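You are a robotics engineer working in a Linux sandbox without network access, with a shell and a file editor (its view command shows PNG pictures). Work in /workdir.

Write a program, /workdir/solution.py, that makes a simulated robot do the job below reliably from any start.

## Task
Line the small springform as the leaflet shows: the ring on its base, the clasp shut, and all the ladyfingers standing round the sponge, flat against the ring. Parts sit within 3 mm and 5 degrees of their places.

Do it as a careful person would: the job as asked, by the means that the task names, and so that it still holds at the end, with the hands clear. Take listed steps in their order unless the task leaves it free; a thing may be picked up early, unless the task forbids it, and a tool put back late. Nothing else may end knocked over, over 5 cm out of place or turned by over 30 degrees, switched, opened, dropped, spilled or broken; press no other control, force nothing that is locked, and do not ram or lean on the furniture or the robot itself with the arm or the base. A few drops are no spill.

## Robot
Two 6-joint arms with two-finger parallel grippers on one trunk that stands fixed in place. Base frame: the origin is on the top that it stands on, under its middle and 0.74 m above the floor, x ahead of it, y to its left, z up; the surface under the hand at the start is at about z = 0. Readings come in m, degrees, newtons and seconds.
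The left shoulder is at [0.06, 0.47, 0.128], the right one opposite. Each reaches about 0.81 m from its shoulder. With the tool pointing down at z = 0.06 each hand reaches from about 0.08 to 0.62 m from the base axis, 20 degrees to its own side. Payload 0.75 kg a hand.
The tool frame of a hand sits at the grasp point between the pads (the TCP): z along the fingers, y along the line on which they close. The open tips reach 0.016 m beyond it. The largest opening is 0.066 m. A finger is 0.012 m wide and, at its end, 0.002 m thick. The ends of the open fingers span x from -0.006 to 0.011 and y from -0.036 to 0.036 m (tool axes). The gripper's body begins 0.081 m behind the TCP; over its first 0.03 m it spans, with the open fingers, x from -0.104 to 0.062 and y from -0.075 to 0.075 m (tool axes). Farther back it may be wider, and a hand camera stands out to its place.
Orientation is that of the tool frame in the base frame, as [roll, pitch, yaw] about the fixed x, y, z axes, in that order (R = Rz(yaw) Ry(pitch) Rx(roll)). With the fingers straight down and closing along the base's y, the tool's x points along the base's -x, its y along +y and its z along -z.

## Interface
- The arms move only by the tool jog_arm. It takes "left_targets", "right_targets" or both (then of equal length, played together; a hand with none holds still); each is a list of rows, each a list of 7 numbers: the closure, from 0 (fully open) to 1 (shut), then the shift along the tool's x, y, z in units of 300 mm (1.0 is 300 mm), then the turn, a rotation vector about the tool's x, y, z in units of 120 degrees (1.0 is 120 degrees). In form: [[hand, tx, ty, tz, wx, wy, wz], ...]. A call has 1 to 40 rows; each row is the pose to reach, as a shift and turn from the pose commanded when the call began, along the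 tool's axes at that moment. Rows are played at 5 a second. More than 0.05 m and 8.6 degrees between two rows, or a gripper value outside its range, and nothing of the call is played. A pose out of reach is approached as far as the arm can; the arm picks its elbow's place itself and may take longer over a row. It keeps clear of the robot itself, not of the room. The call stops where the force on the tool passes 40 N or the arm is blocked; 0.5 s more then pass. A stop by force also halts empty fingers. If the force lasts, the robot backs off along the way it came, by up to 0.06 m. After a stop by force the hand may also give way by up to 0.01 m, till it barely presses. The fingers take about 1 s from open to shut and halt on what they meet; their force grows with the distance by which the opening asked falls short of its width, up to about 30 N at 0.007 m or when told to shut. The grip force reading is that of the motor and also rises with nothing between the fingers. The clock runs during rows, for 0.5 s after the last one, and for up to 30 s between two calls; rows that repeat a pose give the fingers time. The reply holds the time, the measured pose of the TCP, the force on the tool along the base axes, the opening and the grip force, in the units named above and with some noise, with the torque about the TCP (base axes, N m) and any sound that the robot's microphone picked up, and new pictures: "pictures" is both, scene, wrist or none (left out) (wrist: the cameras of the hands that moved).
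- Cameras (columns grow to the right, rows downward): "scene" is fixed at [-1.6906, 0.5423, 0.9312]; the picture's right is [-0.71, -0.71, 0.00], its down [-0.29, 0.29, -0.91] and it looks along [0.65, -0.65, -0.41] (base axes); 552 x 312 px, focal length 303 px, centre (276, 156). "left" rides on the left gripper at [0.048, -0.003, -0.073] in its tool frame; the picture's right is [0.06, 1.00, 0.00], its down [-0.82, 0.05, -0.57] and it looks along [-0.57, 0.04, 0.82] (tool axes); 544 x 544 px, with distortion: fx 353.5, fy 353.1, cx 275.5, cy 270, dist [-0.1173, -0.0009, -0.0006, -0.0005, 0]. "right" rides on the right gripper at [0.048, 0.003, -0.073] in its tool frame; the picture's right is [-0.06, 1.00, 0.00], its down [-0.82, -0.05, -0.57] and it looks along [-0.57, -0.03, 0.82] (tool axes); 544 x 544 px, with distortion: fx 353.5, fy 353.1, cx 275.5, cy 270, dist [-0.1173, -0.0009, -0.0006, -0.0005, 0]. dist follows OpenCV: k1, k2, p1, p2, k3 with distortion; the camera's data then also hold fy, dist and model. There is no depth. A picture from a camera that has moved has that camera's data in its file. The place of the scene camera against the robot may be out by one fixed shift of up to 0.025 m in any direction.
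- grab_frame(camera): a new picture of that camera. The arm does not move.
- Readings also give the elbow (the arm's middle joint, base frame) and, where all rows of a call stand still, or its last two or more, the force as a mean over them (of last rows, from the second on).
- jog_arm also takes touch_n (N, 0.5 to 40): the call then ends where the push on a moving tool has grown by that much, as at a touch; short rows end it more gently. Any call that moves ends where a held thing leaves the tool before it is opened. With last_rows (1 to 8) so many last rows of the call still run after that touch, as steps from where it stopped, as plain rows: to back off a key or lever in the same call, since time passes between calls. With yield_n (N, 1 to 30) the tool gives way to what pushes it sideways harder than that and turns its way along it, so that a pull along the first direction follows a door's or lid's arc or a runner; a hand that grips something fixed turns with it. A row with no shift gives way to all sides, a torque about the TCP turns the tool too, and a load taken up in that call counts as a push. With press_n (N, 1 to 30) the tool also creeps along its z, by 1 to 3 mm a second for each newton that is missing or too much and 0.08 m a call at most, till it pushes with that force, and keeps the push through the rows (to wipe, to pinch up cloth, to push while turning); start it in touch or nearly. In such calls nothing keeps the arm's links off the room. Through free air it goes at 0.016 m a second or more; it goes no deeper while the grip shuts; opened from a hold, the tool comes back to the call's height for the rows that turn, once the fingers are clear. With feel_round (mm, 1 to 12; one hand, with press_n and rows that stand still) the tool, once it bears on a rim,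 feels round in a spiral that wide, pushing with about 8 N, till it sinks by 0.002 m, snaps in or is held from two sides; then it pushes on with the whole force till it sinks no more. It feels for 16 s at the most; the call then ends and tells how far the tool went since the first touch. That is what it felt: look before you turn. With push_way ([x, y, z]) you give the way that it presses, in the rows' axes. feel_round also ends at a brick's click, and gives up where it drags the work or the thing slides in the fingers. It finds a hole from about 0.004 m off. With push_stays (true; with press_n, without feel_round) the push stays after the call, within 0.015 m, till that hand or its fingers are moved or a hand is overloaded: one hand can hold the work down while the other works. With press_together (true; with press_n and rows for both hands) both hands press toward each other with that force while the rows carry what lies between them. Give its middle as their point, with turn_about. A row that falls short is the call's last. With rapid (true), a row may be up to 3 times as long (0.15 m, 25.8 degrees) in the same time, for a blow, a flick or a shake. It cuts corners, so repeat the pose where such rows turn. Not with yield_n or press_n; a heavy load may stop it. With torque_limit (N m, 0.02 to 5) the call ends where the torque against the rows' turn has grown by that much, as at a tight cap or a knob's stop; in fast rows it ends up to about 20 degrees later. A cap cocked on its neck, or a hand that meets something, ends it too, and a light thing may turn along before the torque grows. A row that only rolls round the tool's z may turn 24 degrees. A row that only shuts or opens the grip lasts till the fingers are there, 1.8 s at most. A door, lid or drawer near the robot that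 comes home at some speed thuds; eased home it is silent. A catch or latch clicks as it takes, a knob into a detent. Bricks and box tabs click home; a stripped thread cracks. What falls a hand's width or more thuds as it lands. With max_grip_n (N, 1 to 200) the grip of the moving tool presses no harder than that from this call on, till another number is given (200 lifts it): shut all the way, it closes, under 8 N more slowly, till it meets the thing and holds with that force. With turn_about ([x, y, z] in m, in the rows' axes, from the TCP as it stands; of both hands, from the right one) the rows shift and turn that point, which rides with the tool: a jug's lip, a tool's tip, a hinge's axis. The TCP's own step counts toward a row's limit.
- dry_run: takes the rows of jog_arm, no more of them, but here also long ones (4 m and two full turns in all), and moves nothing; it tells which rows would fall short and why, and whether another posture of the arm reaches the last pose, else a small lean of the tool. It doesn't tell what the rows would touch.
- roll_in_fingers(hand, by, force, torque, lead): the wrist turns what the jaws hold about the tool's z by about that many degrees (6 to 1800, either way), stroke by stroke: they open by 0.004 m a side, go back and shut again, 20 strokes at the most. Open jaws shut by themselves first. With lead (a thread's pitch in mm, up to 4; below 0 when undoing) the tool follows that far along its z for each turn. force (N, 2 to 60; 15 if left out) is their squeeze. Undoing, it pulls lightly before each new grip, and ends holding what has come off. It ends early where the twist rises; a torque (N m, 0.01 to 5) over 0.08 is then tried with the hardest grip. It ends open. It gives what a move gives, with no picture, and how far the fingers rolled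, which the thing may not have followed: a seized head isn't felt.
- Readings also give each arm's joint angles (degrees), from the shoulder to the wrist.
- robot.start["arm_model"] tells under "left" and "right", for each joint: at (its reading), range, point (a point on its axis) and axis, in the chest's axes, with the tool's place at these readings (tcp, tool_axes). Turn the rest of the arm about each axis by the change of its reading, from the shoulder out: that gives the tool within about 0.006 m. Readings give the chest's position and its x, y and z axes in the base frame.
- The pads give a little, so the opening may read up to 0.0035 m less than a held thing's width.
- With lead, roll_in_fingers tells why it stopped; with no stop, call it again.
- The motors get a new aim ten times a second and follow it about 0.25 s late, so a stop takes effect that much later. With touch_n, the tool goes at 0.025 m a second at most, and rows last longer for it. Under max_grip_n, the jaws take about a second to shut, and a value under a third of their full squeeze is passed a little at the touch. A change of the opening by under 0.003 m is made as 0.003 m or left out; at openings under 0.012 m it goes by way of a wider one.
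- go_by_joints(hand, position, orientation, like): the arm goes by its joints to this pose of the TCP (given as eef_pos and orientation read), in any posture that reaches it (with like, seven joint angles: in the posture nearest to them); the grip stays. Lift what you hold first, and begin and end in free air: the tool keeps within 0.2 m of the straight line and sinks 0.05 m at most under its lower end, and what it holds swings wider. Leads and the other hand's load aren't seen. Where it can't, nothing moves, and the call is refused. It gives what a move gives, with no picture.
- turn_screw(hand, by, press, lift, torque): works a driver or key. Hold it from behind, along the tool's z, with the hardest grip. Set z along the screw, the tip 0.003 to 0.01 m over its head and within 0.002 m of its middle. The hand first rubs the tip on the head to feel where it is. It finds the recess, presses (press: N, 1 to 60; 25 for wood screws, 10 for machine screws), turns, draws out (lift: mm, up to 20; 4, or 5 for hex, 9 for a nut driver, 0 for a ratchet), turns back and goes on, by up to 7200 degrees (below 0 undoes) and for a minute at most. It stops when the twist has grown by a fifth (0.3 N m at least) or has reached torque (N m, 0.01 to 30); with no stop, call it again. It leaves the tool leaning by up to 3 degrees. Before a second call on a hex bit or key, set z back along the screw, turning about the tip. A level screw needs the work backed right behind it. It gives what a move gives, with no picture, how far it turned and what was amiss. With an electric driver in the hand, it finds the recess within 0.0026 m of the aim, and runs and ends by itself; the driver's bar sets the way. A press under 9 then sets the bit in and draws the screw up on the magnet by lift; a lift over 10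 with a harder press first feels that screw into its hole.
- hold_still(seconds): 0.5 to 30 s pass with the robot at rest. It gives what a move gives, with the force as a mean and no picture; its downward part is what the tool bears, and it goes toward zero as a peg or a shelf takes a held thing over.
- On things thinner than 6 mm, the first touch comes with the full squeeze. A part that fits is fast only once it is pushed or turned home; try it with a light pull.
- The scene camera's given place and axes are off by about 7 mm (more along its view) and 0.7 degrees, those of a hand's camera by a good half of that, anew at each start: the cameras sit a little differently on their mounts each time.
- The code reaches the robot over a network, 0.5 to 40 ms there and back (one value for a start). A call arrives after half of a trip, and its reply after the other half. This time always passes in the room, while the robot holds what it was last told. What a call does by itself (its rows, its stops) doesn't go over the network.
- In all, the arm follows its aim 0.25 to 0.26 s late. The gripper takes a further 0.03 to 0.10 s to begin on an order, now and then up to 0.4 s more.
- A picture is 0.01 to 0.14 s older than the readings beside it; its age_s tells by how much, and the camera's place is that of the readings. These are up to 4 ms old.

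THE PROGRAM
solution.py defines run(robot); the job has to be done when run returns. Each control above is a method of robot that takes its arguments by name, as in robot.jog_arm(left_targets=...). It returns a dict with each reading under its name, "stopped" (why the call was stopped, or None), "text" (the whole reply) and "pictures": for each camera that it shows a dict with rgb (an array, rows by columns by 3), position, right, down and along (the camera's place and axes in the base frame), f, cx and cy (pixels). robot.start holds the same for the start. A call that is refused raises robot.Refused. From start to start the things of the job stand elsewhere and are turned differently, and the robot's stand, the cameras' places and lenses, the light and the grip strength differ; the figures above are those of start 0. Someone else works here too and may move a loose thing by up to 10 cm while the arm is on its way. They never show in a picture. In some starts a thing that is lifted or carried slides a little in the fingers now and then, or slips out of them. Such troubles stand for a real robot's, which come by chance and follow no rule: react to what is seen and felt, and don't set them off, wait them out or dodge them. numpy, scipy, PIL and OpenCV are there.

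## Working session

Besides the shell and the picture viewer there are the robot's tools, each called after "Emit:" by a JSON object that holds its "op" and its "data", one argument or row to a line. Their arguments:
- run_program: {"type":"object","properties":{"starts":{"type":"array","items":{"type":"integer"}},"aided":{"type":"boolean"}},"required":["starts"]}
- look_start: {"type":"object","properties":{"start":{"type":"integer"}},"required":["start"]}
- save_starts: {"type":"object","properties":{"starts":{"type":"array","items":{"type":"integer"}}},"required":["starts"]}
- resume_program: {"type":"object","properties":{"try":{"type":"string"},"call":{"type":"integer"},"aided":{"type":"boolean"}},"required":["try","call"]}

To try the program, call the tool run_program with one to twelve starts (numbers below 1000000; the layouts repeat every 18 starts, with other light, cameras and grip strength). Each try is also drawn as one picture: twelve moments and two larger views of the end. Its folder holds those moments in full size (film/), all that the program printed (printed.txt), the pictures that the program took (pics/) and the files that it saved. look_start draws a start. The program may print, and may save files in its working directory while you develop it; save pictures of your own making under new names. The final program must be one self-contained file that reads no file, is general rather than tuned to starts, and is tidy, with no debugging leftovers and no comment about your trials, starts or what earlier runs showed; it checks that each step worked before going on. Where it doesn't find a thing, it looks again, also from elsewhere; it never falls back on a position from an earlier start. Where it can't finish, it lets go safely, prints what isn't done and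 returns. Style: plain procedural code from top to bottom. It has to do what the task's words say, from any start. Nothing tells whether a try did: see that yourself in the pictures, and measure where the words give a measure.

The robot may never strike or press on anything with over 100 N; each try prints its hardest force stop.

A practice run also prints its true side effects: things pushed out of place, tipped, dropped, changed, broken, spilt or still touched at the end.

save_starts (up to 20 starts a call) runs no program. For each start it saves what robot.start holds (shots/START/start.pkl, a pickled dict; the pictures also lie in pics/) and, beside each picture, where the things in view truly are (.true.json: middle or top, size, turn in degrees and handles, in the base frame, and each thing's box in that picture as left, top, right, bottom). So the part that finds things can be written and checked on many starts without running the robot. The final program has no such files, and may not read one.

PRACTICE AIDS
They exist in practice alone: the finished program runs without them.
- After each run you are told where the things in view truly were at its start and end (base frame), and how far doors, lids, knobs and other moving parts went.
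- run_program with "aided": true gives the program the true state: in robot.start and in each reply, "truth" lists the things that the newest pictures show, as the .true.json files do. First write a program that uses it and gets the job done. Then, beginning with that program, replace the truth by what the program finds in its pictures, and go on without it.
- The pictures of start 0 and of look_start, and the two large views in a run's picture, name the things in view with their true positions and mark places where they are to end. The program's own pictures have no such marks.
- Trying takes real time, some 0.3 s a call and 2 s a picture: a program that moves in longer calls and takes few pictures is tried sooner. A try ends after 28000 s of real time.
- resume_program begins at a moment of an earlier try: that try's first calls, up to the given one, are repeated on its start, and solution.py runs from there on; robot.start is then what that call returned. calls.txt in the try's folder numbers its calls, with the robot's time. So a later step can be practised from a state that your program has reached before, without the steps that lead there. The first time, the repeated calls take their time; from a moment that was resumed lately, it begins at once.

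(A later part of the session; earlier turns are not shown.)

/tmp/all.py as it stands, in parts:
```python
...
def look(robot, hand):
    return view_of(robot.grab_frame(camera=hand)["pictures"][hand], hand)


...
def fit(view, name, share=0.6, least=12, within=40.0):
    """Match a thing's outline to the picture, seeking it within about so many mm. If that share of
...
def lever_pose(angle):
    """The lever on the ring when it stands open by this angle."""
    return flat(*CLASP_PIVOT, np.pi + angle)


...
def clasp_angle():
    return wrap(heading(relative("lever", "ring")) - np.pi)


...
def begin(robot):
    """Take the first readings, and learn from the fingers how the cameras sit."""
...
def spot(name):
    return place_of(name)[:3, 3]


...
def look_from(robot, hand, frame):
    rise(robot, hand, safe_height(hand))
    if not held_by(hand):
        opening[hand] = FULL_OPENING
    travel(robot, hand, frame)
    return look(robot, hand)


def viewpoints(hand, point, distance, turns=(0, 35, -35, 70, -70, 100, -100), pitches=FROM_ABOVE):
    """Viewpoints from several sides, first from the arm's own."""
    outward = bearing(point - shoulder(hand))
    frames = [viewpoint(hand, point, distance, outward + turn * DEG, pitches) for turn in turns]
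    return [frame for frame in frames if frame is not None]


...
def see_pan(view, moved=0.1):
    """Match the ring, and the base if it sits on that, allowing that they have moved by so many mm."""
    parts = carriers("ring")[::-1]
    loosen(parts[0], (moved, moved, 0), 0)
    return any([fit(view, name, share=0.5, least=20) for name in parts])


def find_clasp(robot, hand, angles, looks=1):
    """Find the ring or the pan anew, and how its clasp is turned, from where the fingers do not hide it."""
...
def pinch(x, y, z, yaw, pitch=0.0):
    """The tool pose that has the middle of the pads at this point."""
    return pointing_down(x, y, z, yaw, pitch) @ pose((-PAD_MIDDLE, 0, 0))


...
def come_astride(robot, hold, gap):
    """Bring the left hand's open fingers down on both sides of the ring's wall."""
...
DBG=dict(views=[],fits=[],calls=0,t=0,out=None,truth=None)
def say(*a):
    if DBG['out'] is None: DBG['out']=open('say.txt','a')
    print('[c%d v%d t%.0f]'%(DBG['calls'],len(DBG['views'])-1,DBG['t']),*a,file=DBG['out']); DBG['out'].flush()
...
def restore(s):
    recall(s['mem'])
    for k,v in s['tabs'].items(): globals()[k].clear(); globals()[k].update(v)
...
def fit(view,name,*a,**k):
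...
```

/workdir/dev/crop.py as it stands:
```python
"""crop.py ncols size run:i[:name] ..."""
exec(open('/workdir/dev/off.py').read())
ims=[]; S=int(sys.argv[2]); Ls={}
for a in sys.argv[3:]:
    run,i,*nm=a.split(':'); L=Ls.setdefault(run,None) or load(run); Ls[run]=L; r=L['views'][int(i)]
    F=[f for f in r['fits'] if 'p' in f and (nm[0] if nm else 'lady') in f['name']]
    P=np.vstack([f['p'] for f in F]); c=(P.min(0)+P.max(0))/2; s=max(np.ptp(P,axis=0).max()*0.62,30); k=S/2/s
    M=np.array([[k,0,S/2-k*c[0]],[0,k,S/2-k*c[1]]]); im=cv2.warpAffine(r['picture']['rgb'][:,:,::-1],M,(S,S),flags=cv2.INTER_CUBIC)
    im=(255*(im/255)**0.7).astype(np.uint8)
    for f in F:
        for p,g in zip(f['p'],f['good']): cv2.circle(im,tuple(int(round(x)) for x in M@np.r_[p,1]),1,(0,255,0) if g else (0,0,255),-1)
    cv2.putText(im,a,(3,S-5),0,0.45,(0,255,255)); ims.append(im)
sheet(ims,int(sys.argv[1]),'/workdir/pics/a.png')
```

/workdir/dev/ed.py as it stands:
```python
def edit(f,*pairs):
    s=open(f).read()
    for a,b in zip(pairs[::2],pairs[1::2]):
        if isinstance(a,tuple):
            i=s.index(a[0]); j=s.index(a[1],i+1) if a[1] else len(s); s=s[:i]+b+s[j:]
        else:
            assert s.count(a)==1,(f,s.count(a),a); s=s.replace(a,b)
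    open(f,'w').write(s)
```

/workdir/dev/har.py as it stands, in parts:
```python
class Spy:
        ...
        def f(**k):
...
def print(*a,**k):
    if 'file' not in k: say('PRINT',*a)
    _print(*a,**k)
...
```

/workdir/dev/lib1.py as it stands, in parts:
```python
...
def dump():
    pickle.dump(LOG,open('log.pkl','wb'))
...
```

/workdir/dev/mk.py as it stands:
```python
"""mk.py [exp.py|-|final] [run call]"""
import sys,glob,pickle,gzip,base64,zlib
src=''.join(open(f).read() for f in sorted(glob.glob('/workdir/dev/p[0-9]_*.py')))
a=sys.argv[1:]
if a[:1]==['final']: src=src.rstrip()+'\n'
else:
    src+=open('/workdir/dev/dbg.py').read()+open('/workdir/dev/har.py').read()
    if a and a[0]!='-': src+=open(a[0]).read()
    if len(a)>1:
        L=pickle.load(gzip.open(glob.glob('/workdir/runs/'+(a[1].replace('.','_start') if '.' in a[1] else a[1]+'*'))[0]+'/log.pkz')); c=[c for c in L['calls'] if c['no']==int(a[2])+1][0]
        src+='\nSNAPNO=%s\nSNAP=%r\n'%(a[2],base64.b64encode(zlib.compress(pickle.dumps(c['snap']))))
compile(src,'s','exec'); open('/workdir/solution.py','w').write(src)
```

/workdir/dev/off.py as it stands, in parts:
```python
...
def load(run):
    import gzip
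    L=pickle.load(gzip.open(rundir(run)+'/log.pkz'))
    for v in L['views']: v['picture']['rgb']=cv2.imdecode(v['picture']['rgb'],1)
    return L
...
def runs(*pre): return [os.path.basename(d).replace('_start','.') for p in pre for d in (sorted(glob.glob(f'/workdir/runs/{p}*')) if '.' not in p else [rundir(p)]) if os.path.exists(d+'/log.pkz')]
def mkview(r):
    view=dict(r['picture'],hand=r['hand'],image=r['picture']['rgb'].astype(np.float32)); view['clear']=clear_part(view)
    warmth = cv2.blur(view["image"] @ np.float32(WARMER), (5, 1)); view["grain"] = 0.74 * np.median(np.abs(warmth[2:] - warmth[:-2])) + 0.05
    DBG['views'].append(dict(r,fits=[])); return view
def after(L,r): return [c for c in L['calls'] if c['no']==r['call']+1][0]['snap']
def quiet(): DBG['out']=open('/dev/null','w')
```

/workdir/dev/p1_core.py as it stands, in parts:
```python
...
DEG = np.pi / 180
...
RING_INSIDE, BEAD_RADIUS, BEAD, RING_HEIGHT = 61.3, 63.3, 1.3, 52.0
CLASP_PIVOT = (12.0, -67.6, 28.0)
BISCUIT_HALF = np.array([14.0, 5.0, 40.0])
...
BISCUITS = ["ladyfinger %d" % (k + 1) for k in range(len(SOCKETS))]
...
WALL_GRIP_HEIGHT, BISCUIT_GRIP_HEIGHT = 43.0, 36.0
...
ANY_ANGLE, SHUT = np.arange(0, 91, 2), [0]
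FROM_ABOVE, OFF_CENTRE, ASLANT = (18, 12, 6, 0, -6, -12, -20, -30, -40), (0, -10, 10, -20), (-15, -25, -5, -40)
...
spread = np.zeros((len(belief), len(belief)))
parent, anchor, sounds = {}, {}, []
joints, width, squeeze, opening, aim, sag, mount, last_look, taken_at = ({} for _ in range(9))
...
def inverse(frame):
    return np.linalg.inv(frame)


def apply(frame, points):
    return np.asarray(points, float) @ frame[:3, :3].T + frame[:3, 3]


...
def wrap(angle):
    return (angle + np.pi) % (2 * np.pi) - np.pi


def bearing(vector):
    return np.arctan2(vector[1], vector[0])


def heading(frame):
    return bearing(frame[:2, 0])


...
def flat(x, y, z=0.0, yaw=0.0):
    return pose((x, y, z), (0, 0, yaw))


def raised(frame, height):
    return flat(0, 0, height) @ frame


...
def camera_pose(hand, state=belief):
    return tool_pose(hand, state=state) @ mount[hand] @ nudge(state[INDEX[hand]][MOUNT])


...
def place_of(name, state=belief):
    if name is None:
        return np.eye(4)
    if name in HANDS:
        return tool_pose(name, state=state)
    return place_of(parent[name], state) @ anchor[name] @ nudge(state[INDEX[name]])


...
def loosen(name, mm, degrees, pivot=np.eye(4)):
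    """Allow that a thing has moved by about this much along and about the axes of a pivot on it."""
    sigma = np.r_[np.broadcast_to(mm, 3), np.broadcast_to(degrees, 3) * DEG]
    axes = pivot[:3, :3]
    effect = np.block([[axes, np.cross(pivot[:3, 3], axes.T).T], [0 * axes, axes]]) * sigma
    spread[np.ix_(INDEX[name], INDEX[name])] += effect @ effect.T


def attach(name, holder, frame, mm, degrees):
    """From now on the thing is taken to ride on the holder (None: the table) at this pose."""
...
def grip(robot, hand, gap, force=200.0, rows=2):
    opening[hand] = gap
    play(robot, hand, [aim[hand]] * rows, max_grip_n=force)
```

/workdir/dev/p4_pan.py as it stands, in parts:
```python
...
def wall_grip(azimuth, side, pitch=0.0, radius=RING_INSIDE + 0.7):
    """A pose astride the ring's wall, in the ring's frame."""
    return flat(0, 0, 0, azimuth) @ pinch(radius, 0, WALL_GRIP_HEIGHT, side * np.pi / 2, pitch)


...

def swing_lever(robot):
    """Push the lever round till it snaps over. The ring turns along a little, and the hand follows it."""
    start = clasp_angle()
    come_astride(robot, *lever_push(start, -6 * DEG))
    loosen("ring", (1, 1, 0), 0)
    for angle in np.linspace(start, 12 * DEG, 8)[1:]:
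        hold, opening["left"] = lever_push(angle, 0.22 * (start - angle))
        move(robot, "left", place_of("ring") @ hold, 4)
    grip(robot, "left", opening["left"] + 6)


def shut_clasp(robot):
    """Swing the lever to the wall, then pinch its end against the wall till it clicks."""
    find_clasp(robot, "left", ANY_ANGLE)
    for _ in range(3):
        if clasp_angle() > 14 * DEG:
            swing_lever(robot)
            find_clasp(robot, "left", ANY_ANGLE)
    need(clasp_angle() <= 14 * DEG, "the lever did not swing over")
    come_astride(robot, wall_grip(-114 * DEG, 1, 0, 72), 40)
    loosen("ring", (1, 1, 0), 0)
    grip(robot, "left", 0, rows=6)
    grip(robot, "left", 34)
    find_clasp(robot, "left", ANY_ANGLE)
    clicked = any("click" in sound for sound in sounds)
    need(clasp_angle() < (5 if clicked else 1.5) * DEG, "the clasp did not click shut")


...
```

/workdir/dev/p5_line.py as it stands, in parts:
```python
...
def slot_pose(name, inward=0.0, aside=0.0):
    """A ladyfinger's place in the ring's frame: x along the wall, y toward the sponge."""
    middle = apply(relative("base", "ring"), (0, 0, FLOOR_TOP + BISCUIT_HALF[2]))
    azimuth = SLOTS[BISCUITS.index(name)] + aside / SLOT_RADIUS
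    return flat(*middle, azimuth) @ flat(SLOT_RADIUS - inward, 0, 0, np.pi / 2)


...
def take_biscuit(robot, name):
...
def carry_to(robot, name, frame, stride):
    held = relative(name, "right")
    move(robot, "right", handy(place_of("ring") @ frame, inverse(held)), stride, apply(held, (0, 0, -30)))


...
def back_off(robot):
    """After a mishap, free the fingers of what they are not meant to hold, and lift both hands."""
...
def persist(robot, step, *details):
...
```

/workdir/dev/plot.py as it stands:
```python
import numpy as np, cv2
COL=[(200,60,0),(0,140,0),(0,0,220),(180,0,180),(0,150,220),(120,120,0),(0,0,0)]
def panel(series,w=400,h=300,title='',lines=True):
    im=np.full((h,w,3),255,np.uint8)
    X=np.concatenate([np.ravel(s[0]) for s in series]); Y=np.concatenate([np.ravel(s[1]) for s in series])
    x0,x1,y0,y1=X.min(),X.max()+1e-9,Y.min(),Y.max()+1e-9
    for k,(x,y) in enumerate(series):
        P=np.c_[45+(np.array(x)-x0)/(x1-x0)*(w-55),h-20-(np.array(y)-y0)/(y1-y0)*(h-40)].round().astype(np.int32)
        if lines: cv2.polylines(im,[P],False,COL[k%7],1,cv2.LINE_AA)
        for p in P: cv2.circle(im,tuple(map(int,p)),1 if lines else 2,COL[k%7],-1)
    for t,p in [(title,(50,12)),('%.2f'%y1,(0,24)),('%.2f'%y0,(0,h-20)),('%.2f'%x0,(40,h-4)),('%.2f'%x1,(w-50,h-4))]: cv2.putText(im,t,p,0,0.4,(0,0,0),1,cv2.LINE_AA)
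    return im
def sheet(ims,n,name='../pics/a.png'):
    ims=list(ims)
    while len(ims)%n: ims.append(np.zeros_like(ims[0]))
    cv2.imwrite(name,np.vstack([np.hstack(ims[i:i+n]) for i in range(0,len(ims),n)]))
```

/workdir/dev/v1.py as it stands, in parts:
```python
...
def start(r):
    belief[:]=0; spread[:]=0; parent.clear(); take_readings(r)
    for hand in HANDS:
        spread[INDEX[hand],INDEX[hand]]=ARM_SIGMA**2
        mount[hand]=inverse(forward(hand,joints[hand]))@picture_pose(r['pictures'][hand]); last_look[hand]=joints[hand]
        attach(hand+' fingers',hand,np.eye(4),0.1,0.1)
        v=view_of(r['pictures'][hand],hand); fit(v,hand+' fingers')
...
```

```bash
cd /workdir/dev; cat > x11.py <<'E'

def lever_pinch(skew, shift=0):
    corner = apply(lever_pose(5 * DEG), (48.7, 5.3, 0))
    return flat(*corner[:2], 0, bearing(corner) + skew) @ pinch(-13, shift, WALL_GRIP_HEIGHT, np.pi / 2)
def experiment(robot):
    for F in (13,15,16.5,18,19.5,21,200):
        for skew,shift in SK:
            come_astride(robot, lever_pinch(skew*DEG,shift), 42)
            y0=heading(place_of('ring')); loosen("ring", (1, 1, 0), 0)
            grip(robot,'left',0,F,rows=6); w=width['left'],squeeze['left']
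            v=look(robot,'left')
            grip(robot,'left',38)
            find_clasp(robot,'left',ANY_ANGLE)
            print(F,skew,shift,w,'ang %.1f turn %.1f'%(clasp_angle()/DEG,(heading(place_of('ring'))-y0)/DEG),sounds)
            if sounds: return
SK=[(10,0),(20,0),(30,0)]
E
python3 mk.py x11.py 029.25 70
```

```text
(no output)
```

Emit:
{"op": "resume_program", "data": {
  "try": "029_start25",
  "call": 70,
  "aided": true
}}

```text
start 25: the program ran to its end; ended at 265 s after 130 calls; force stops 0; side effects: none; picture: runs/030_start25/film.png
truly, at the start (base frame, m): small pan base middle [0.342, 0.083, 0.015], turned 179.0 degrees; small pan ring middle [0.22, 0.352, 0.026], turned -40.0 degrees; ladyfinger middle [0.291, -0.291, 0.052], turned 159.0 degrees; ladyfinger middle [0.304, -0.258, 0.052], turned 159.0 degrees; ladyfinger middle [0.317, -0.224, 0.052], turned 159.0 degrees; ladyfinger middle [0.33, -0.191, 0.052], turned 159.0 degrees; ladyfinger middle [0.343, -0.157, 0.052], turned 159.0 degrees; ladyfinger middle [0.356, -0.123, 0.052], turned 159.0 degrees; ladyfinger middle [0.239, -0.271, 0.052], turned 159.0 degrees; ladyfinger middle [0.252, -0.238, 0.052], turned 159.0 degrees; ladyfinger middle [0.265, -0.204, 0.052], turned 159.0 degrees; ladyfinger middle [0.277, -0.17, 0.052], turned 159.0 degrees; ladyfinger middle [0.29, -0.137, 0.052], turned 159.0 degrees; ladyfinger middle [0.303, -0.103, 0.052], turned 159.0 degrees; biscuit rack middle [0.297, -0.197, 0.015], turned -111.0 degrees; springform leaflet middle [0.559, 0.014, 0.133], turned -84.0 degrees
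truly, at the end (base frame, m): small pan base middle [0.377, 0.14, 0.015], turned -155.0 degrees; small pan ring middle [0.376, 0.141, 0.029], turned -95.0 degrees; ladyfinger middle [0.291, -0.291, 0.052], turned 159.0 degrees; ladyfinger middle [0.304, -0.258, 0.052], turned 159.0 degrees; ladyfinger middle [0.317, -0.224, 0.052], turned 159.0 degrees; ladyfinger middle [0.33, -0.191, 0.052], turned 159.0 degrees; ladyfinger middle [0.343, -0.157, 0.052], turned 159.0 degrees; ladyfinger middle [0.356, -0.123, 0.052], turned 159.0 degrees; ladyfinger middle [0.239, -0.271, 0.052], turned 159.0 degrees; ladyfinger middle [0.252, -0.238, 0.052], turned 159.0 degrees; ladyfinger middle [0.265, -0.204, 0.052], turned 159.0 degrees; ladyfinger middle [0.277, -0.17, 0.052], turned 159.0 degrees; ladyfinger middle [0.29, -0.137, 0.052], turned 159.0 degrees; ladyfinger middle [0.303, -0.103, 0.052], turned 159.0 degrees; small pan clasp middle [0.308, 0.161, 0.031], turned to 0.0 degrees (shut 0.0, open 90.0); springform leaflet middle [0.559, 0.014, 0.133], turned -84.0 degrees
truly, parts that move: small pan clasp turns from 0 (shut) to 90 (open) degrees: 5.1 at the start, 0 to 5.1 on the way, 0 at the end
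13 10 0 (24.8, 13.3) ang 7.5 turn 0.9 []
13 20 0 (27.799999999999997, 12.8) ang 7.7 turn 1.8 []
13 30 0 (26.4, 11.5) ang 7.4 turn 9.4 []
15 10 0 (25.0, 12.9) ang 7.7 turn 0.5 []
15 20 0 (27.599999999999998, 12.1) ang 6.9 turn 3.0 []
15 30 0 (27.2, 12.4) ang 7.3 turn 8.7 []
16.5 10 0 (24.8, 12.7) ang 7.6 turn 0.7 []
16.5 20 0 (26.4, 13.4) ang 7.7 turn 4.8 []
16.5 30 0 (26.4, 13.6) ang 7.6 turn 10.3 []
18 10 0 (23.599999999999998, 16.3) ang 2.0 turn 2.2 ['heard: click']
```

```bash
cd /workdir/dev; grep -n "grip left (0" ../runs/030_start25/say.txt | cut -c1-100; python3 - <<'E'
exec(open('/workdir/dev/off.py').read())
L=load('030.25'); V=[(i,v) for i,v in enumerate(L['views']) if v['snap']['tabs']['width']['left']<29]
ims=[cv2.resize((255*(v['picture']['rgb'][180:400,150:400,::-1]/255)**.6).astype(np.uint8),None,fx=2,fy=2,interpolation=cv2.INTER_CUBIC) for i,v in [V[0],V[1],V[-1]]]
sheet(ims,3,'/workdir/pics/a.png')
E
```

```text
9:[c77 v1 t97] grip left (0, 13) {'rows': 6} w 24.8 f 13.3 F [-0.9, 1.1, 4.5]
26:[c89 v5 t114] grip left (0, 13) {'rows': 6} w 27.8 f 12.8 F [4.3, -4.8, 5.1]
43:[c101 v9 t131] grip left (0, 13) {'rows': 6} w 26.4 f 11.5 F [1.2, -0.4, 3.8]
65:[c115 v14 t149] grip left (0, 15) {'rows': 6} w 25.0 f 12.9 F [1.1, -3.0, 4.8]
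82:[c127 v18 t165] grip left (0, 15) {'rows': 6} w 27.6 f 12.1 F [2.6, -3.2, 4.3]
114:[c145 v25 t192] grip left (0, 15) {'rows': 6} w 27.2 f 12.4 F [4.0, -4.3, 6.0]
136:[c159 v30 t212] grip left (0, 16.5) {'rows': 6} w 24.8 f 12.7 F [-1.4, -0.3, 2.1]
153:[c171 v34 t228] grip left (0, 16.5) {'rows': 6} w 26.4 f 13.4 F [2.4, -3.2, 6.9]
170:[c183 v38 t243] grip left (0, 16.5) {'rows': 6} w 26.4 f 13.6 F [0.8, -2.3, 3.8]
187:[c195 v42 t258] grip left (0, 18) {'rows': 6} w 23.6 f 16.3 F [1.6, -2.8, 5.1]
```

View /workdir/pics/a.png

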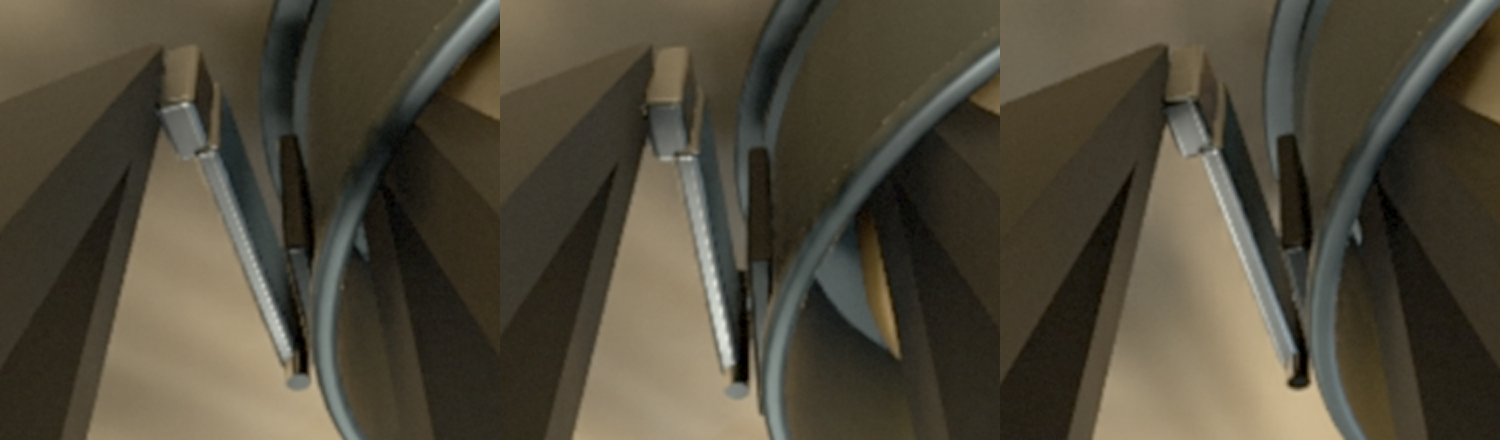

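```bash
cd /workdir/dev; sed -n 14,40p ../runs/029_start24/say.txt | cut -c1-190 | grep -v "^ \|Trace"; python3 crop.py 4 340 029.25:18:lever 029.25:22:lever 029.25:26:lever 029.25:25:lever; for d in ../runs/029*; do echo $d $(grep -c "fit lever OK" $d/say.txt) $(grep -c "fit lever FAIL" $d/say.txt) $(grep "fit lever" $d/say.txt | head -9 | awk '{print $8}'); done
```

```text
[c10 v5 t11] move left [347.5 444.1  71. ] yaw 11 err [-0.3 -0.2 -0.4] [-0.2  0.3  0.3] F [1.7, -1.2, 3.0] w 29.9
[c11 v6 t11]   fit ring OK n117 q1.00 chi0 d0.2 (355.6 382.4 0.0 yaw -109.0 lean 0.0) 
[c12 v6 t13] move left [347.7 444.1  43. ] yaw 11 err [ 0.3  0.3 -1.1] [-0.2 -0.1  0.3] F [1.9, -1.6, 3.3] w 29.9
[c13 v7 t13]   fit ring OK n157 q0.90 chi1 d0.5 (355.2 382.5 0.0 yaw -109.0 lean 0.0) 
[c14 v7 t14] grip left (0,) {} w 3.1 f 24.1 F [2.9, -1.5, 3.5]
[c15 v7 t16] !! stopped in row 6 (left hand): the held thing left the tool; the commanded pose is now the measured one ['stopped in row 6 (left hand): the held thing left the tool; the comma
[c15 v7 t16] move left [345.8 444.5  93. ] yaw 11 err [-1.3  0.4  0.8] [ 0.1 -0.1  0. ] F [2.0, -0.2, 1.0] w 0.0
[c15 v7 t16] PRINT Trying again: the left arm was stopped: stopped in row 6 (left hand): the held thing left the tool; the commanded pose is now the measured one
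[c17 v8 t18] MISHAP left {'left': 0.0, 'right': 66.0} {'left': 18.8, 'right': 0.0, 'gentle': 6.025} {'left': 0, 'right': 66.0}
[c18 v8 t20] move left [344.4 444.5 135. ] yaw 11 err [-2.   0.6 -1.2] [-0.1  0.4 -0. ] F [-0.7, -1.8, -5.1] w 0.0
[c19 v8 t21] move left [290.7 446.9 187.5] yaw -5 err [0.6 2.2 1.8] [ 0.  -0.3  0.2] F [4.4, -0.1, 1.3] w 66.0
[c20 v9 t21]    TRUTH base [326, 104, 15] y-21 0; ring [356, 388, 26] y-109 0; ladyfinger [321, -296, 52] y177 0; ladyfinger [323, -260, 52] y177 0; ladyfinger [325, -224, 52] y177 0; ladyfi
[c21 v9 t24] move left [323.9 394.9 187.5] yaw 65 err [ 0.1 -1.1 -3.8] [-0.2  0.5 -0.3] F [-6.3, 2.7, -4.1] w 66.0
[c22 v10 t24]    TRUTH base [326, 104, 15] y-21 0; ring [356, 388, 26] y-109 0; ladyfinger [321, -296, 52] y177 0; ladyfinger [323, -260, 52] y177 0; ladyfinger [325, -224, 52] y177 0; ladyf
[c23 v10 t29] move left [328.2 495.8 187.5] yaw -75 err [-1.4 -0.2  1.3] [ 0.3 -0.  -0. ] F [1.2, -1.1, -0.6] w 66.0
[c24 v11 t29]    TRUTH base [326, 104, 15] y-21 0; ring [356, 388, 26] y-109 0; ladyfinger [321, -296, 52] y177 0; ladyfinger [323, -260, 52] y177 0; ladyfinger [325, -224, 52] y177 0; ladyf
../runs/029_start20 9 4 q1.00 q0.78 q0.81 q0.97 q0.94 q0.96 q1.00 q1.00
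../runs/029_start21 10 3 q1.00 q0.78 q0.78 q0.84 q0.88 q0.84 q1.00 q1.00 q1.00
../runs/029_start22 11 5 q0.84 q0.78 q0.75 q0.41 q0.53 q0.84 q0.66 q0.97 q1.00
../runs/029_start23 13 4 q1.00 q0.84 q0.94 q0.94 q0.88 q0.81 q1.00 q1.00 q0.97
../runs/029_start24 1 0 q1.00
../runs/029_start25 11 2 q0.84 q0.78 q0.72 q0.75 q0.78 q0.72 q0.91 q0.78 q0.78
../runs/029_start26 10 10 q0.97 q0.78 q0.75 q0.88 q0.34 q0.41 q0.41 q0.41 q0.90
../runs/029_start27 10 3 q1.00 q0.78 q0.81 q0.91 q0.81 q1.00 q0.75 q1.00
../runs/029_start28 8 6 q0.84 q0.78 q0.84 q0.75 q0.69 q0.75 q0.96 q1.00 q0.81
../runs/029_start29 8 8 q1.00 q0.78 q0.69 q0.81 q0.47 q0.41 q0.94 q0.25 q0.81
../runs/029_start30 10 3 q1.00 q0.84 q0.88 q0.84 q0.91 q0.97 q1.00 q1.00 q1.00
../runs/029_start31 8 3 q0.75 q0.78 q0.88 q0.94 q0.97 q1.00 q1.00 q1.00
```

View /workdir/pics/a.png

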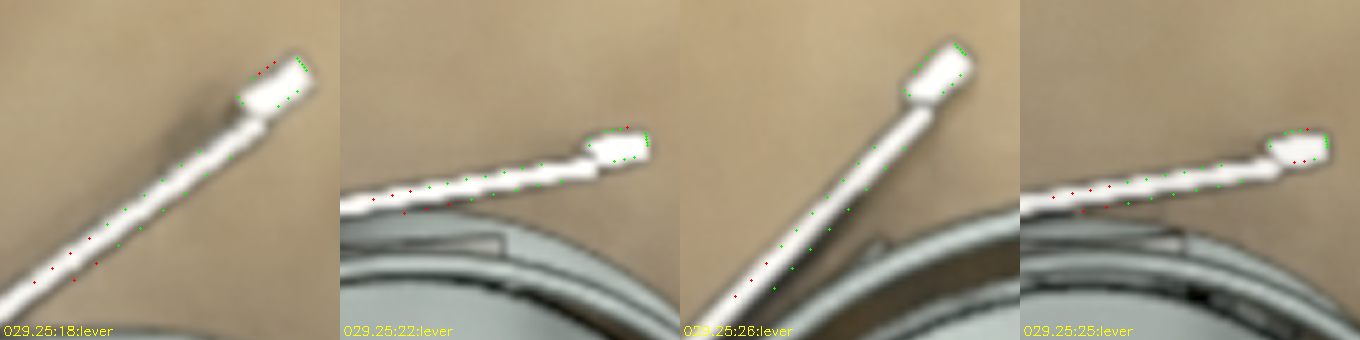

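```bash
cd /workdir/dev; cat > e6.py <<'E'
exec(open('/workdir/dev/off.py').read())
quiet(); out=[]
import gzip
if not os.path.exists('/tmp/lev.pkl'):
    K=[]
    for run in runs('024','028','029'):
        L=load(run)
        for i,r in enumerate(L['views']):
            F=[f for f in r['fits'] if f['name']=='lever' and 'good' in f]
            if F and F[-1]['good'].mean()>0.6 and len(F[-1]['good'])>=26:
                D={t['name']:t for t in r['truth']}
                if 'small pan clasp' in D and 'small pan ring' in D: K.append((run,i,dict(r,fits=[]),after(L,r),D))
    pickle.dump(K,open('/tmp/lev.pkl','wb'))
K=pickle.load(open('/tmp/lev.pkl','rb'))
for run,i,r,s,D in K:
    restore(s); view=mkview(r); ang=D['small pan clasp']['now']
    if 'lever' not in parent: continue
    dyaw=wrap(heading(place_of('ring'))-D['small pan ring']['yaw']*DEG)
    ring=place_of('ring')@flat(0,0,0,-dyaw); lev=place_of('lever')
    spread[:]=0; attach('lever',None,lev,(1.5,1.5,0),(0,0,3))
    q=fit(view,'lever',0.5)
    if q<0.8: continue
    F=inverse(ring)@place_of('lever'); M=lever_pose(ang*DEG); eye=(inverse(ring)@camera_pose(r['hand']))[:3,3]-apply(F,(30,2,9))
    d=inverse(M)@F
    out.append([r['hand']=='right',ang,q,dyaw/DEG,*(apply(d,(30,0,0))-(30,0,0))[:2],heading(d)/DEG,*((eye@M[:3,:3])[:2]/eye[2]),eye[2]])
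A=np.array(out); np.save('/tmp/lev.npy',A)
print('right ang q dyaw dx dy dang slopex slopey h')
for h,lo,hi in ((0,80,91),(0,15,80),(0,2,15),(0,-1,2),(1,-1,2)):
    B=A[(A[:,0]==h)&(A[:,1]>lo)&(A[:,1]<=hi)]; print(len(B),B.mean(0),B.std(0)[2:])
E
python3 e6.py
```

```text
right ang q dyaw dx dy dang slopex slopey h
60 [  0.    90.     0.98   0.03   0.82  -0.06  -0.1   -0.04  -0.23 221.26] [ 0.03  1.15  0.99  1.83  1.03  0.31  0.34 37.19]
9 [  0.    31.82   1.    -0.59   0.81   1.08  -0.22  -0.06   0.09 229.44] [ 0.    1.04  1.1   0.95  1.12  0.17  0.25 31.54]
37 [  0.     5.02   0.99   0.07  -0.33   1.45   0.41  -0.09   0.05 228.31] [ 0.04  0.87  1.15  0.52  1.11  0.28  0.29 30.64]
69 [  0.     0.     0.98  -0.16   0.09   1.14  -0.07  -0.1    0.04 221.28] [ 0.04  1.19  1.66  0.6   1.33  0.43  0.28 35.47]
104 [  1.     0.     0.98   0.7   -0.96   0.95   0.43  -0.16  -0.13 209.46] [ 0.04  1.93  2.32  0.65  1.91  0.15  0.1  28.62]
```

```bash
cd /workdir/dev; python3 - <<'E'
import numpy as np
np.set_printoptions(precision=2,suppress=True)
A=np.load('/tmp/lev.npy'); B=A[A[:,1]<10]
# tangential (ring yaw) error couples dx, dy, dang
X=np.c_[np.ones(len(B)),B[:,8],B[:,7],B[:,4]]
for k in (5,6):
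    c=np.linalg.lstsq(X,B[:,k],rcond=None)[0]; print(c,(B[:,k]-X@c).std())
B=A[A[:,1]>80]; X=np.c_[np.ones(len(B)),B[:,8],B[:,7],B[:,5]]
for k in (4,6):
    c=np.linalg.lstsq(X,B[:,k],rcond=None)[0]; print(c,(B[:,k]-X@c).std())
import pickle
K=pickle.load(open('/tmp/lev.pkl','rb')); R={}
for run,i,r,s,D in K:
    c,g=D['small pan clasp'],D['small pan ring']; y=np.radians(g['yaw']); d=(np.array(c['centre'])-g['centre'])*1000
    R.setdefault(round(c['now']),[]).append([d[0]*np.cos(y)+d[1]*np.sin(y),-d[0]*np.sin(y)+d[1]*np.cos(y),d[2]])
for a in (0,90): print(a,len(R[a]),np.mean(R[a],0),np.std(R[a],0))
print(K[0][4]['small pan clasp'],K[-1][4]['small pan clasp'])
E
```

```text
[ 1.03  0.95 -0.04 -0.21] 0.4302047861811373
[ 0.01  0.71  1.   -0.8 ] 0.5143570382780517
[ 0.67 -0.5  -0.49 -0.3 ] 0.8019689964431571
[0.15 0.83 0.57 0.52] 0.3349906680320529
0 181 [-13.25 -69.79   2.  ] [0.5  0.41 0.  ]
90 60 [ 13.73 -93.28   2.17] [0.52 0.36 0.9 ]
{'name': 'small pan clasp', 'centre': [0.177, 0.289, 0.028], 'handles': [[0.162, 0.277, 0.028]], 'moves': 'turns', 'axis': [0.0, 0.0, 1.0], 'pivot': [0.198, 0.303, 0.028], 'now': 90.0, 'shut_open': [0.0, 90.0]} {'name': 'small pan clasp', 'centre': [0.122, -0.032, 0.031], 'handles': [[0.133, -0.017, 0.031]], 'moves': 'turns', 'axis': [0.0, 0.0, 1.0], 'pivot': [0.106, -0.051, 0.031], 'now': 0.0, 'shut_open': [0.0, 90.0]}
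```

```bash
cd /workdir/dev; sed -i 's/CLASP_PIVOT = (12.0, -67.6, 28.0)/CLASP_PIVOT = (12.0, -68.6, 28.0)/' p1_core.py; python3 e6.py; grep -n "CLASP_PIVOT" p?_*.py
```

```text
right ang q dyaw dx dy dang slopex slopey h
60 [  0.    90.     0.98   0.03  -0.18  -0.06  -0.1   -0.04  -0.23 221.26] [ 0.03  1.15  0.99  1.83  1.03  0.31  0.34 37.19]
9 [  0.    31.82   1.    -0.59   0.31   0.26  -0.22  -0.06   0.09 229.44] [ 0.    1.04  1.08  0.93  1.12  0.17  0.25 31.54]
37 [  0.     5.02   0.99   0.07  -0.42   0.45   0.41  -0.09   0.05 228.31] [ 0.04  0.87  1.15  0.52  1.11  0.28  0.29 30.64]
69 [  0.     0.     0.98  -0.16   0.09   0.14  -0.07  -0.1    0.04 221.28] [ 0.04  1.19  1.66  0.6   1.33  0.43  0.28 35.47]
104 [  1.     0.     0.98   0.7   -0.96  -0.05   0.43  -0.16  -0.13 209.46] [ 0.04  1.93  2.32  0.65  1.91  0.15  0.1  28.62]
p1_core.py:32:CLASP_PIVOT = (12.0, -68.6, 28.0)
p2_vision.py:373:    return flat(*CLASP_PIVOT, np.pi + angle)
```

```bash
cd /workdir/dev; cat > e.py <<'E'
from ed import edit
edit('p4_pan.py',
'def swing_lever','''def lever_pinch():
    """A pose astride the lever's end and the wall, a little askew for more leverage."""
    end = apply(lever_pose(5 * DEG), (48.7, 5.3, 0))
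    return flat(*end[:2], 0, bearing(end) + 10 * DEG) @ pinch(-13, 0, WALL_GRIP_HEIGHT, np.pi / 2)


def swing_lever''',
'come_astride(robot, wall_grip(-114 * DEG, 1, 0, 72), 40)','come_astride(robot, lever_pinch(), 42)',
'grip(robot, "left", 34)','grip(robot, "left", 36)')
E
python3 e.py
cat > drop.py <<'E'

class Dropper:
    """dev only: opens the fingers in the course of the next move, and tells it as a slip"""
    def __init__(s,r): s.r=r; s.start=r.start; s.Refused=r.Refused; s.part=None
    def __getattr__(s,n): return getattr(s.r,n)
    def jog_arm(s,**k):
        if s.part is None: return s.r.jog_arm(**k)
        key=[a for a in k if a.endswith('targets')][0]; R=k[key]; n=max(len(R)-1,1); i=int(round(s.part*(n-1))); s.part=None
        R=[list(r) for r in (R+R[-1:]*2)[:i+2]]
        for r in R[max(i-1,0):]: r[0]=1-(width[key[:-8]]+7)/66
        r=s.r.jog_arm(**dict(k,**{key:R})); say('DROPPED at row',i,'of',n)
        r=s.r.jog_arm(**{key:[[R[-1][0],0,0,-0.1,0,0,0],[R[-1][0],0,0,-0.1,0,0,0]]})
        r=s.r.jog_arm(**{key:[[1,0,0,0,0,0,0]]})
        return dict(r,stopped='the held thing left the tool')
E
cat drop.py > x12.py; cat >> x12.py <<'E'
def mishap(robot): pass
def experiment(robot):
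    robot=Dropper(robot); begin(robot); mode=int(abs(robot.start['right_eef_pos'][0])*1e4)%3; rng=np.random.default_rng(1)
    for st in (set_ring_on_base,shut_clasp,ready_pan): persist(robot,st)
    for k,name in enumerate(BISCUITS):
        stage=(k+mode)%3
        try:
            back_off(robot)
            _g=grip_gently
            if stage==0:
                def g(*a): _g(*a); robot.part=rng.uniform(.3,1)
                globals()['grip_gently']=g
            try: take_biscuit(robot,name)
            finally: globals()['grip_gently']=_g
            if stage==2: carry_to(robot, name, raised(slot_pose(name, 7, 2), 92), 20)
            robot.part=rng.uniform(0,1); carry_to(robot, name, raised(slot_pose(name, 7, 2), 92 if stage==1 else 42), 20 if stage==1 else 6)
        except Trouble as t:
            if parent[name]!='right': say('SKIP',name,t); continue
            p=spot(name); old=[t['centre'] for t in DBG['truth'] if t['name']=='ladyfinger']; attach(name,None,flat(0,0,-200),1,1)
            for f in viewpoints('right',p*(1,1,0),300,(0,),FROM_ABOVE)+viewpoints('right',p*(1,1,0),300,(50,-50),OFF_CENTRE):
                v=look_from(robot,'right',f); see_pan(v,1); fit(v,'rack')
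            T=min([t for t in DBG['truth'] if t['name']=='ladyfinger'],key=lambda t:np.linalg.norm(np.array(t['centre'][:2])*1000-p[:2])+300*(min(np.linalg.norm(np.array(t['centre'])-o) for o in old)<0.004))
            say('FELL',name,'stage',stage,'from',p.round(),'by',(np.array(T['centre'][:2])*1000-p[:2]).round(),'z',T['centre'][2],'tilt',T['tilt'],'pan %.0f'%np.linalg.norm(np.array(T['centre'][:2])*1000-spot('base')[:2]),'rack',apply(inverse(place_of('rack')),np.array(T['centre'])*1000)[:2].round())
E
python3 mk.py x12.py
```

```text
(no output)
```

Emit:
{"op": "run_program", "data": {
  "starts": [25,32,33],
  "aided": true
}}

```text
start 25: the program ran to its end; ended at 427 s after 314 calls; force stops 0; side effects: ladyfinger broken; picture: runs/031_start25/film.png
truly, at the start (base frame, m): small pan base middle [0.342, 0.083, 0.015], turned 179.0 degrees; small pan ring middle [0.22, 0.352, 0.026], turned -40.0 degrees; ladyfinger middle [0.291, -0.291, 0.052], turned 159.0 degrees; ladyfinger middle [0.304, -0.258, 0.052], turned 159.0 degrees; ladyfinger middle [0.317, -0.224, 0.052], turned 159.0 degrees; ladyfinger middle [0.33, -0.191, 0.052], turned 159.0 degrees; ladyfinger middle [0.343, -0.157, 0.052], turned 159.0 degrees; ladyfinger middle [0.356, -0.123, 0.052], turned 159.0 degrees; ladyfinger middle [0.239, -0.271, 0.052], turned 159.0 degrees; ladyfinger middle [0.252, -0.238, 0.052], turned 159.0 degrees; ladyfinger middle [0.265, -0.204, 0.052], turned 159.0 degrees; ladyfinger middle [0.277, -0.17, 0.052], turned 159.0 degrees; ladyfinger middle [0.29, -0.137, 0.052], turned 159.0 degrees; ladyfinger middle [0.303, -0.103, 0.052], turned 159.0 degrees; biscuit rack middle [0.297, -0.197, 0.015], turned -111.0 degrees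; springform leaflet middle [0.559, 0.014, 0.133], turned -84.0 degrees
truly, at the end (base frame, m): small pan base middle [0.171, -0.072, 0.015], turned -179.0 degrees; small pan ring middle [0.17, -0.072, 0.029], turned -133.0 degrees; ladyfinger middle [0.138, -0.155, 0.033], turned 155.0 degrees; ladyfinger middle [0.304, -0.256, 0.051], turned 163.0 degrees; ladyfinger middle [0.15, -0.03, 0.051], turned 173.0 degrees; ladyfinger middle [0.201, -0.063, 0.046], turned -122.0 degrees; ladyfinger middle [0.353, -0.13, 0.052], turned 162.0 degrees; ladyfinger middle [0.234, -0.284, 0.051], turned 163.0 degrees; ladyfinger middle [0.209, -0.235, 0.005], turned 160.0 degrees; ladyfinger middle [0.207, -0.1, 0.048], turned -114.0 degrees; ladyfinger middle [0.192, -0.148, 0.005], turned -75.0 degrees; ladyfinger middle [0.3, -0.108, 0.052], turned 160.0 degrees; small pan clasp middle [0.128, -0.014, 0.031], turned to 0.0 degrees (shut 0.0, open 90.0); biscuit rack middle [0.294, -0.203, 0.015], turned -110.0 degrees; striped tea towel middle [0.37, -0.43, 0.023], its own corners [[0.37, -0.462, 0.001], [0.48, -0.37, 0.009], [0.367, -0.375, 0.039], [0.214, -0.519, 0.001]], 21% lying open
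truly, parts that move: small pan clasp turns from 0 (shut) to 90 (open) degrees: 90 at the start, -0 to 90 on the way, 0 at the end

start 32: the program ran to its end; ended at 406 s after 303 calls; force stops 0; side effects: none; picture: runs/031_start32/film.png
truly, at the start (base frame, m): small pan base middle [0.291, 0.027, 0.015], turned 145.0 degrees; small pan ring middle [0.223, 0.346, 0.026], turned -74.0 degrees; ladyfinger middle [0.437, -0.281, 0.052], turned -154.0 degrees; ladyfinger middle [0.422, -0.248, 0.052], turned -154.0 degrees; ladyfinger middle [0.406, -0.216, 0.052], turned -154.0 degrees; ladyfinger middle [0.39, -0.184, 0.052], turned -154.0 degrees; ladyfinger middle [0.374, -0.151, 0.052], turned -154.0 degrees; ladyfinger middle [0.358, -0.119, 0.052], turned -154.0 degrees; ladyfinger middle [0.387, -0.305, 0.052], turned -154.0 degrees; ladyfinger middle [0.371, -0.273, 0.052], turned -154.0 degrees; ladyfinger middle [0.355, -0.241, 0.052], turned -154.0 degrees; ladyfinger middle [0.34, -0.208, 0.052], turned -154.0 degrees; ladyfinger middle [0.324, -0.176, 0.052], turned -154.0 degrees; ladyfinger middle [0.308, -0.144, 0.052], turned -154.0 degrees; biscuit rack middle [0.373, -0.212, 0.015], turned -64.0 degrees; striped tea towel middle [0.37, -0.43, 0.023], its own corners [[0.37, -0.462, 0.001], [0.48, -0.37, 0.009], [0.367, -0.375, 0.039], [0.214, -0.519, 0.001]], 21% lying open
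truly, at the end (base frame, m): small pan base middle [0.186, -0.069, 0.015], turned 152.0 degrees; small pan ring middle [0.185, -0.069, 0.029], turned -128.0 degrees; ladyfinger middle [0.21, -0.072, 0.035], turned 136.0 degrees; ladyfinger middle [0.238, -0.192, 0.005], turned 143.0 degrees; ladyfinger middle [0.147, -0.047, 0.051], turned -126.0 degrees; ladyfinger middle [0.294, -0.071, 0.005], turned -157.0 degrees; ladyfinger middle [0.351, -0.113, 0.051], turned -150.0 degrees; ladyfinger middle [0.202, -0.028, 0.051], turned 157.0 degrees; ladyfinger middle [0.306, -0.244, 0.005], turned -154.0 degrees; ladyfinger middle [0.35, -0.233, 0.051], turned -157.0 degrees; ladyfinger middle [0.228, -0.09, 0.048], turned -106.0 degrees; ladyfinger middle [0.243, -0.116, 0.04], turned -147.0 degrees; ladyfinger middle [0.297, -0.139, 0.051], turned -155.0 degrees; small pan clasp middle [0.138, -0.016, 0.031], turned to 0.0 degrees (shut 0.0, open 90.0); biscuit rack middle [0.368, -0.213, 0.015], turned -64.0 degrees; striped tea towel middle [0.37, -0.43, 0.023], its own corners [[0.37, -0.462, 0.001], [0.48, -0.37, 0.009], [0.367, -0.375, 0.039], [0.214, -0.519, 0.001]], 21% lying open
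truly, parts that move: small pan clasp turns from 0 (shut) to 90 (open) degrees: 90 at the start, -0 to 90 on the way, 0 at the end

start 33: the program ran to its end; ended at 397 s after 297 calls; force stops 0; side effects: ladyfinger broken; picture: runs/031_start33/film.png
truly, at the start (base frame, m): small pan base middle [0.318, 0.032, 0.015], turned -147.0 degrees; small pan ring middle [0.272, 0.42, 0.026], turned -170.0 degrees; ladyfinger middle [0.342, -0.31, 0.052], turned 174.0 degrees; ladyfinger middle [0.346, -0.274, 0.052], turned 174.0 degrees; ladyfinger middle [0.35, -0.238, 0.052], turned 174.0 degrees; ladyfinger middle [0.353, -0.203, 0.052], turned 174.0 degrees; ladyfinger middle [0.357, -0.167, 0.052], turned 174.0 degrees; ladyfinger middle [0.361, -0.131, 0.052], turned 174.0 degrees; ladyfinger middle [0.286, -0.304, 0.052], turned 174.0 degrees; ladyfinger middle [0.29, -0.268, 0.052], turned 174.0 degrees; ladyfinger middle [0.294, -0.233, 0.052], turned 174.0 degrees; ladyfinger middle [0.298, -0.197, 0.052], turned 174.0 degrees; ladyfinger middle [0.301, -0.161, 0.052], turned 174.0 degrees; ladyfinger middle [0.305, -0.125, 0.052], turned 174.0 degrees; striped tea towel middle [0.37, -0.43, 0.023], its own corners [[0.37, -0.462, 0.001], [0.48, -0.37, 0.009], [0.367, -0.375, 0.039], [0.214, -0.519, 0.001]], 21% lying open; springform leaflet middle [0.576, 0.073, 0.133], turned -87.0 degrees
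truly, at the end (base frame, m): small pan base middle [0.185, -0.072, 0.015], turned -144.0 degrees; small pan ring middle [0.184, -0.073, 0.029], turned -123.0 degrees; ladyfinger middle [0.229, -0.23, 0.012], turned 157.0 degrees; ladyfinger middle [-11.005, 14.285, -60.701], turned 177.0 degrees; ladyfinger middle [0.144, -0.077, 0.07], turned 103.0 degrees; ladyfinger middle [0.266, -0.138, 0.024], turned -131.0 degrees; ladyfinger middle [0.352, -0.172, 0.052], turned 172.0 degrees; ladyfinger middle [0.179, -0.026, 0.049], turned -172.0 degrees; ladyfinger middle [0.224, -0.21, 0.005], turned -116.0 degrees; ladyfinger middle [0.288, -0.275, 0.052], turned 177.0 degrees; ladyfinger middle [0.226, -0.061, 0.051], turned 109.0 degrees; ladyfinger middle [0.293, -0.203, 0.052], turned 179.0 degrees; ladyfinger middle [0.297, -0.176, 0.051], turned 179.0 degrees; ladyfinger middle [0.202, -0.114, 0.048], turned -157.0 degrees; small pan clasp middle [0.133, -0.024, 0.031], turned to 0.0 degrees (shut 0.0, open 90.0); biscuit rack middle [0.32, -0.224, 0.015], turned -94.0 degrees
truly, parts that move: small pan clasp turns from 0 (shut) to 90 (open) degrees: 90 at the start, -0 to 90 on the way, 0 at the end; cream bakery box lid turns from 90 (shut) to 0 (open) degrees: 0 at the start, 0 to 0 on the way, 0 at the end
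```

```bash
cd /workdir/runs; for d in 031*; do echo $d; grep -h "FELL\|SKIP\|heard\|PRINT\|DROPPED" $d/say.txt | sed 's/ladyfinger /L/; s/ t[0-9]*\]/]/' | awk '/DROPPED/{d=$6"/"$8; next} {print $0, d; d=""}' | cut -c1-150; done
```

```text
031_start25
[c75 v23] !! None ['heard: click'] 
[c135 v41] FELL L1 stage 0 from [ 314. -106.  156.] by [ 28. -51.] z 0.052 tilt 0 pan 184 rack [-52.  19.] 4/7
[c153 v47] FELL L2 stage 1 from [ 205. -110.  167.] by [137. -48.] z 0.052 tilt 0 pan 185 rack [-50.  19.] 7/8
[c172 v53] FELL L3 stage 2 from [223. -91. 147.] by [-10.   2.] z 0.048 tilt 18 pan 37 rack [ -70. -126.] 1/9
[c188 v58] FELL L4 stage 0 from [ 275. -208.  177.] by [53. 15.] z 0.052 tilt 0 pan 193 rack [-14.  18.] 6/7
[c206 v64] FELL L5 stage 1 from [ 243. -150.  169.] by [-51.   2.] z 0.005 tilt 90 pan 80 rack [  -9. -124.] 3/11
[c208 v65] SKIP L6 ladyfinger 6 is not where it was 
[c224 v70] FELL L7 stage 0 from [ 364. -129.  161.] by [-151.   40.] z 0.048 tilt 18 pan 38 rack [ -72. -125.] 4/7
[c242 v76] FELL L8 stage 1 from [172. -41. 171.] by [ 35. -59.] z 0.048 tilt 23 pan 42 rack [ -59. -129.] 9/12
[c261 v82] FELL L9 stage 2 from [141. -45. 143.] by [ 60. -18.] z 0.046 tilt 109 pan 21 rack [ -92. -149.] 4/10
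[c277 v87] FELL L10 stage 0 from [ 332. -234.  165.] by [-125.  134.] z 0.048 tilt 23 pan 40 rack [ -60. -128.] 4/7
[c282 v89] !! None ['heard: crash'] 
[c287 v90] !! None ['heard: thud'] 
[c295 v93] FELL L11 stage 1 from [ 291. -238.  174.] by [-84. 138.] z 0.048 tilt 23 pan 41 rack [ -60. -128.] 0/12
[c314 v99] FELL L12 stage 2 from [ 164. -115.  119.] by [43. 15.] z 0.048 tilt 23 pan 41 rack [ -59. -128.] 7/10
031_start32
[c58 v20] !! None ['heard: click'] 
[c107 v34] FELL L1 stage 0 from [ 299. -148.  157.] by [74. -4.] z 0.052 tilt 0 pan 208 rack [-53.  32.] 4/7
[c117 v37] !! None ['heard: thud'] 
[c125 v40] FELL L2 stage 1 from [ 215. -103.  170.] by [158. -49.] z 0.052 tilt 0 pan 207 rack [-53.  31.] 6/7
[c144 v46] FELL L3 stage 2 from [230. -83. 155.] by [-2. -7.] z 0.048 tilt 19 pan 51 rack [-173.  -72.] 1/10
[c160 v51] FELL L4 stage 0 from [ 347. -241.  174.] by [42. 57.] z 0.052 tilt 0 pan 238 rack [-16.  31.] 6/7
[c178 v57] FELL L5 stage 1 from [ 310. -179.  171.] by [-82.  89.] z 0.048 tilt 19 pan 51 rack [-171.  -71.] 4/15
[c197 v63] FELL L6 stage 2 from [203. -22. 137.] by [ 25. -68.] z 0.048 tilt 19 pan 53 rack [-172.  -74.] 4/10
[c213 v68] FELL L7 stage 0 from [ 355. -118.  173.] by [-127.   28.] z 0.048 tilt 19 pan 51 rack [-171.  -71.] 5/7
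[c223 v71] !! None ['heard: thud'] 
[c231 v74] FELL L8 stage 1 from [254. -83. 172.] by [-26.  -7.] z 0.048 tilt 19 pan 52 rack [-171.  -71.] 5/13
[c250 v80] FELL L9 stage 2 from [141. -45. 137.] by [ 6. -2.] z 0.051 tilt 62 pan 40 rack [-247. -125.] 5/10
[c266 v85] FELL L10 stage 0 from [ 399. -217.  124.] by [3. 1.] z 0.052 tilt 0 pan 264 rack [20. 27.] 2/8
[c276 v88] !! None ['heard: thud'] 
[c284 v91] FELL L11 stage 1 from [ 204. -129.  177.] by [24. 39.] z 0.048 tilt 19 pan 50 rack [-172.  -74.] 11/16
[c303 v97] FELL L12 stage 2 from [ 171. -109.  145.] by [57. 19.] z 0.048 tilt 19 pan 50 rack [-171.  -74.] 5/11
031_start33
[c58 v20] !! None ['heard: click'] 
[c110 v35] FELL L1 stage 2 from [ 187. -121.  128.] by [15.  7.] z 0.048 tilt 20 pan 54 rack [ -90. -121.] 5/10
[c126 v40] FELL L2 stage 0 from [ 289. -155.  175.] by [69. 22.] z 0.052 tilt 0 pan 199 rack [-78.  39.] 6/7
[c140 v45] FELL L3 stage 1 from [ 286. -192.  103.] by [68. 23.] z 0.052 tilt 0 pan 212 rack [-41.  39.] 
[c159 v51] FELL L4 stage 2 from [213. -51. 146.] by [ 13. -10.] z 0.051 tilt 63 pan 56 rack [-144.  -94.] 1/9
[c175 v56] FELL L5 stage 0 from [ 283. -262.  178.] by [64. 20.] z 0.052 tilt 0 pan 252 rack [33. 35.] 6/7
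[c193 v62] FELL L6 stage 1 from [ 239. -174.  169.] by [-13. 113.] z 0.051 tilt 63 pan 58 rack [-146.  -90.] 5/16
[c210 v67] FELL L7 stage 2 from [154. -17. 140.] by [ 48. -97.] z 0.048 tilt 20 pan 60 rack [ -93. -113.] 4/10
[c226 v72] FELL L8 stage 0 from [ 341. -158.  175.] by [-139.   44.] z 0.048 tilt 20 pan 59 rack [ -94. -113.] 5/7
[c244 v78] FELL L9 stage 1 from [ 230. -122.  173.] by [-28.   8.] z 0.048 tilt 20 pan 60 rack [ -93. -113.] 5/14
[c263 v84] FELL L10 stage 2 from [124. -79. 133.] by [55. 53.] z 0.049 tilt 16 pan 40 rack [-180. -138.] 5/10
[c279 v89] FELL L11 stage 0 from [ 334. -268.  134.] by [-132.  154.] z 0.048 tilt 20 pan 61 rack [ -93. -111.] 2/7
[c284 v91] !! None ['heard: crash'] 
[c289 v92] !! None ['heard: thud'] 
[c297 v95] FELL L12 stage 1 from [ 187. -140.  183.] by [15. 26.] z 0.048 tilt 20 pan 61 rack [ -93. -112.] 10/14
```

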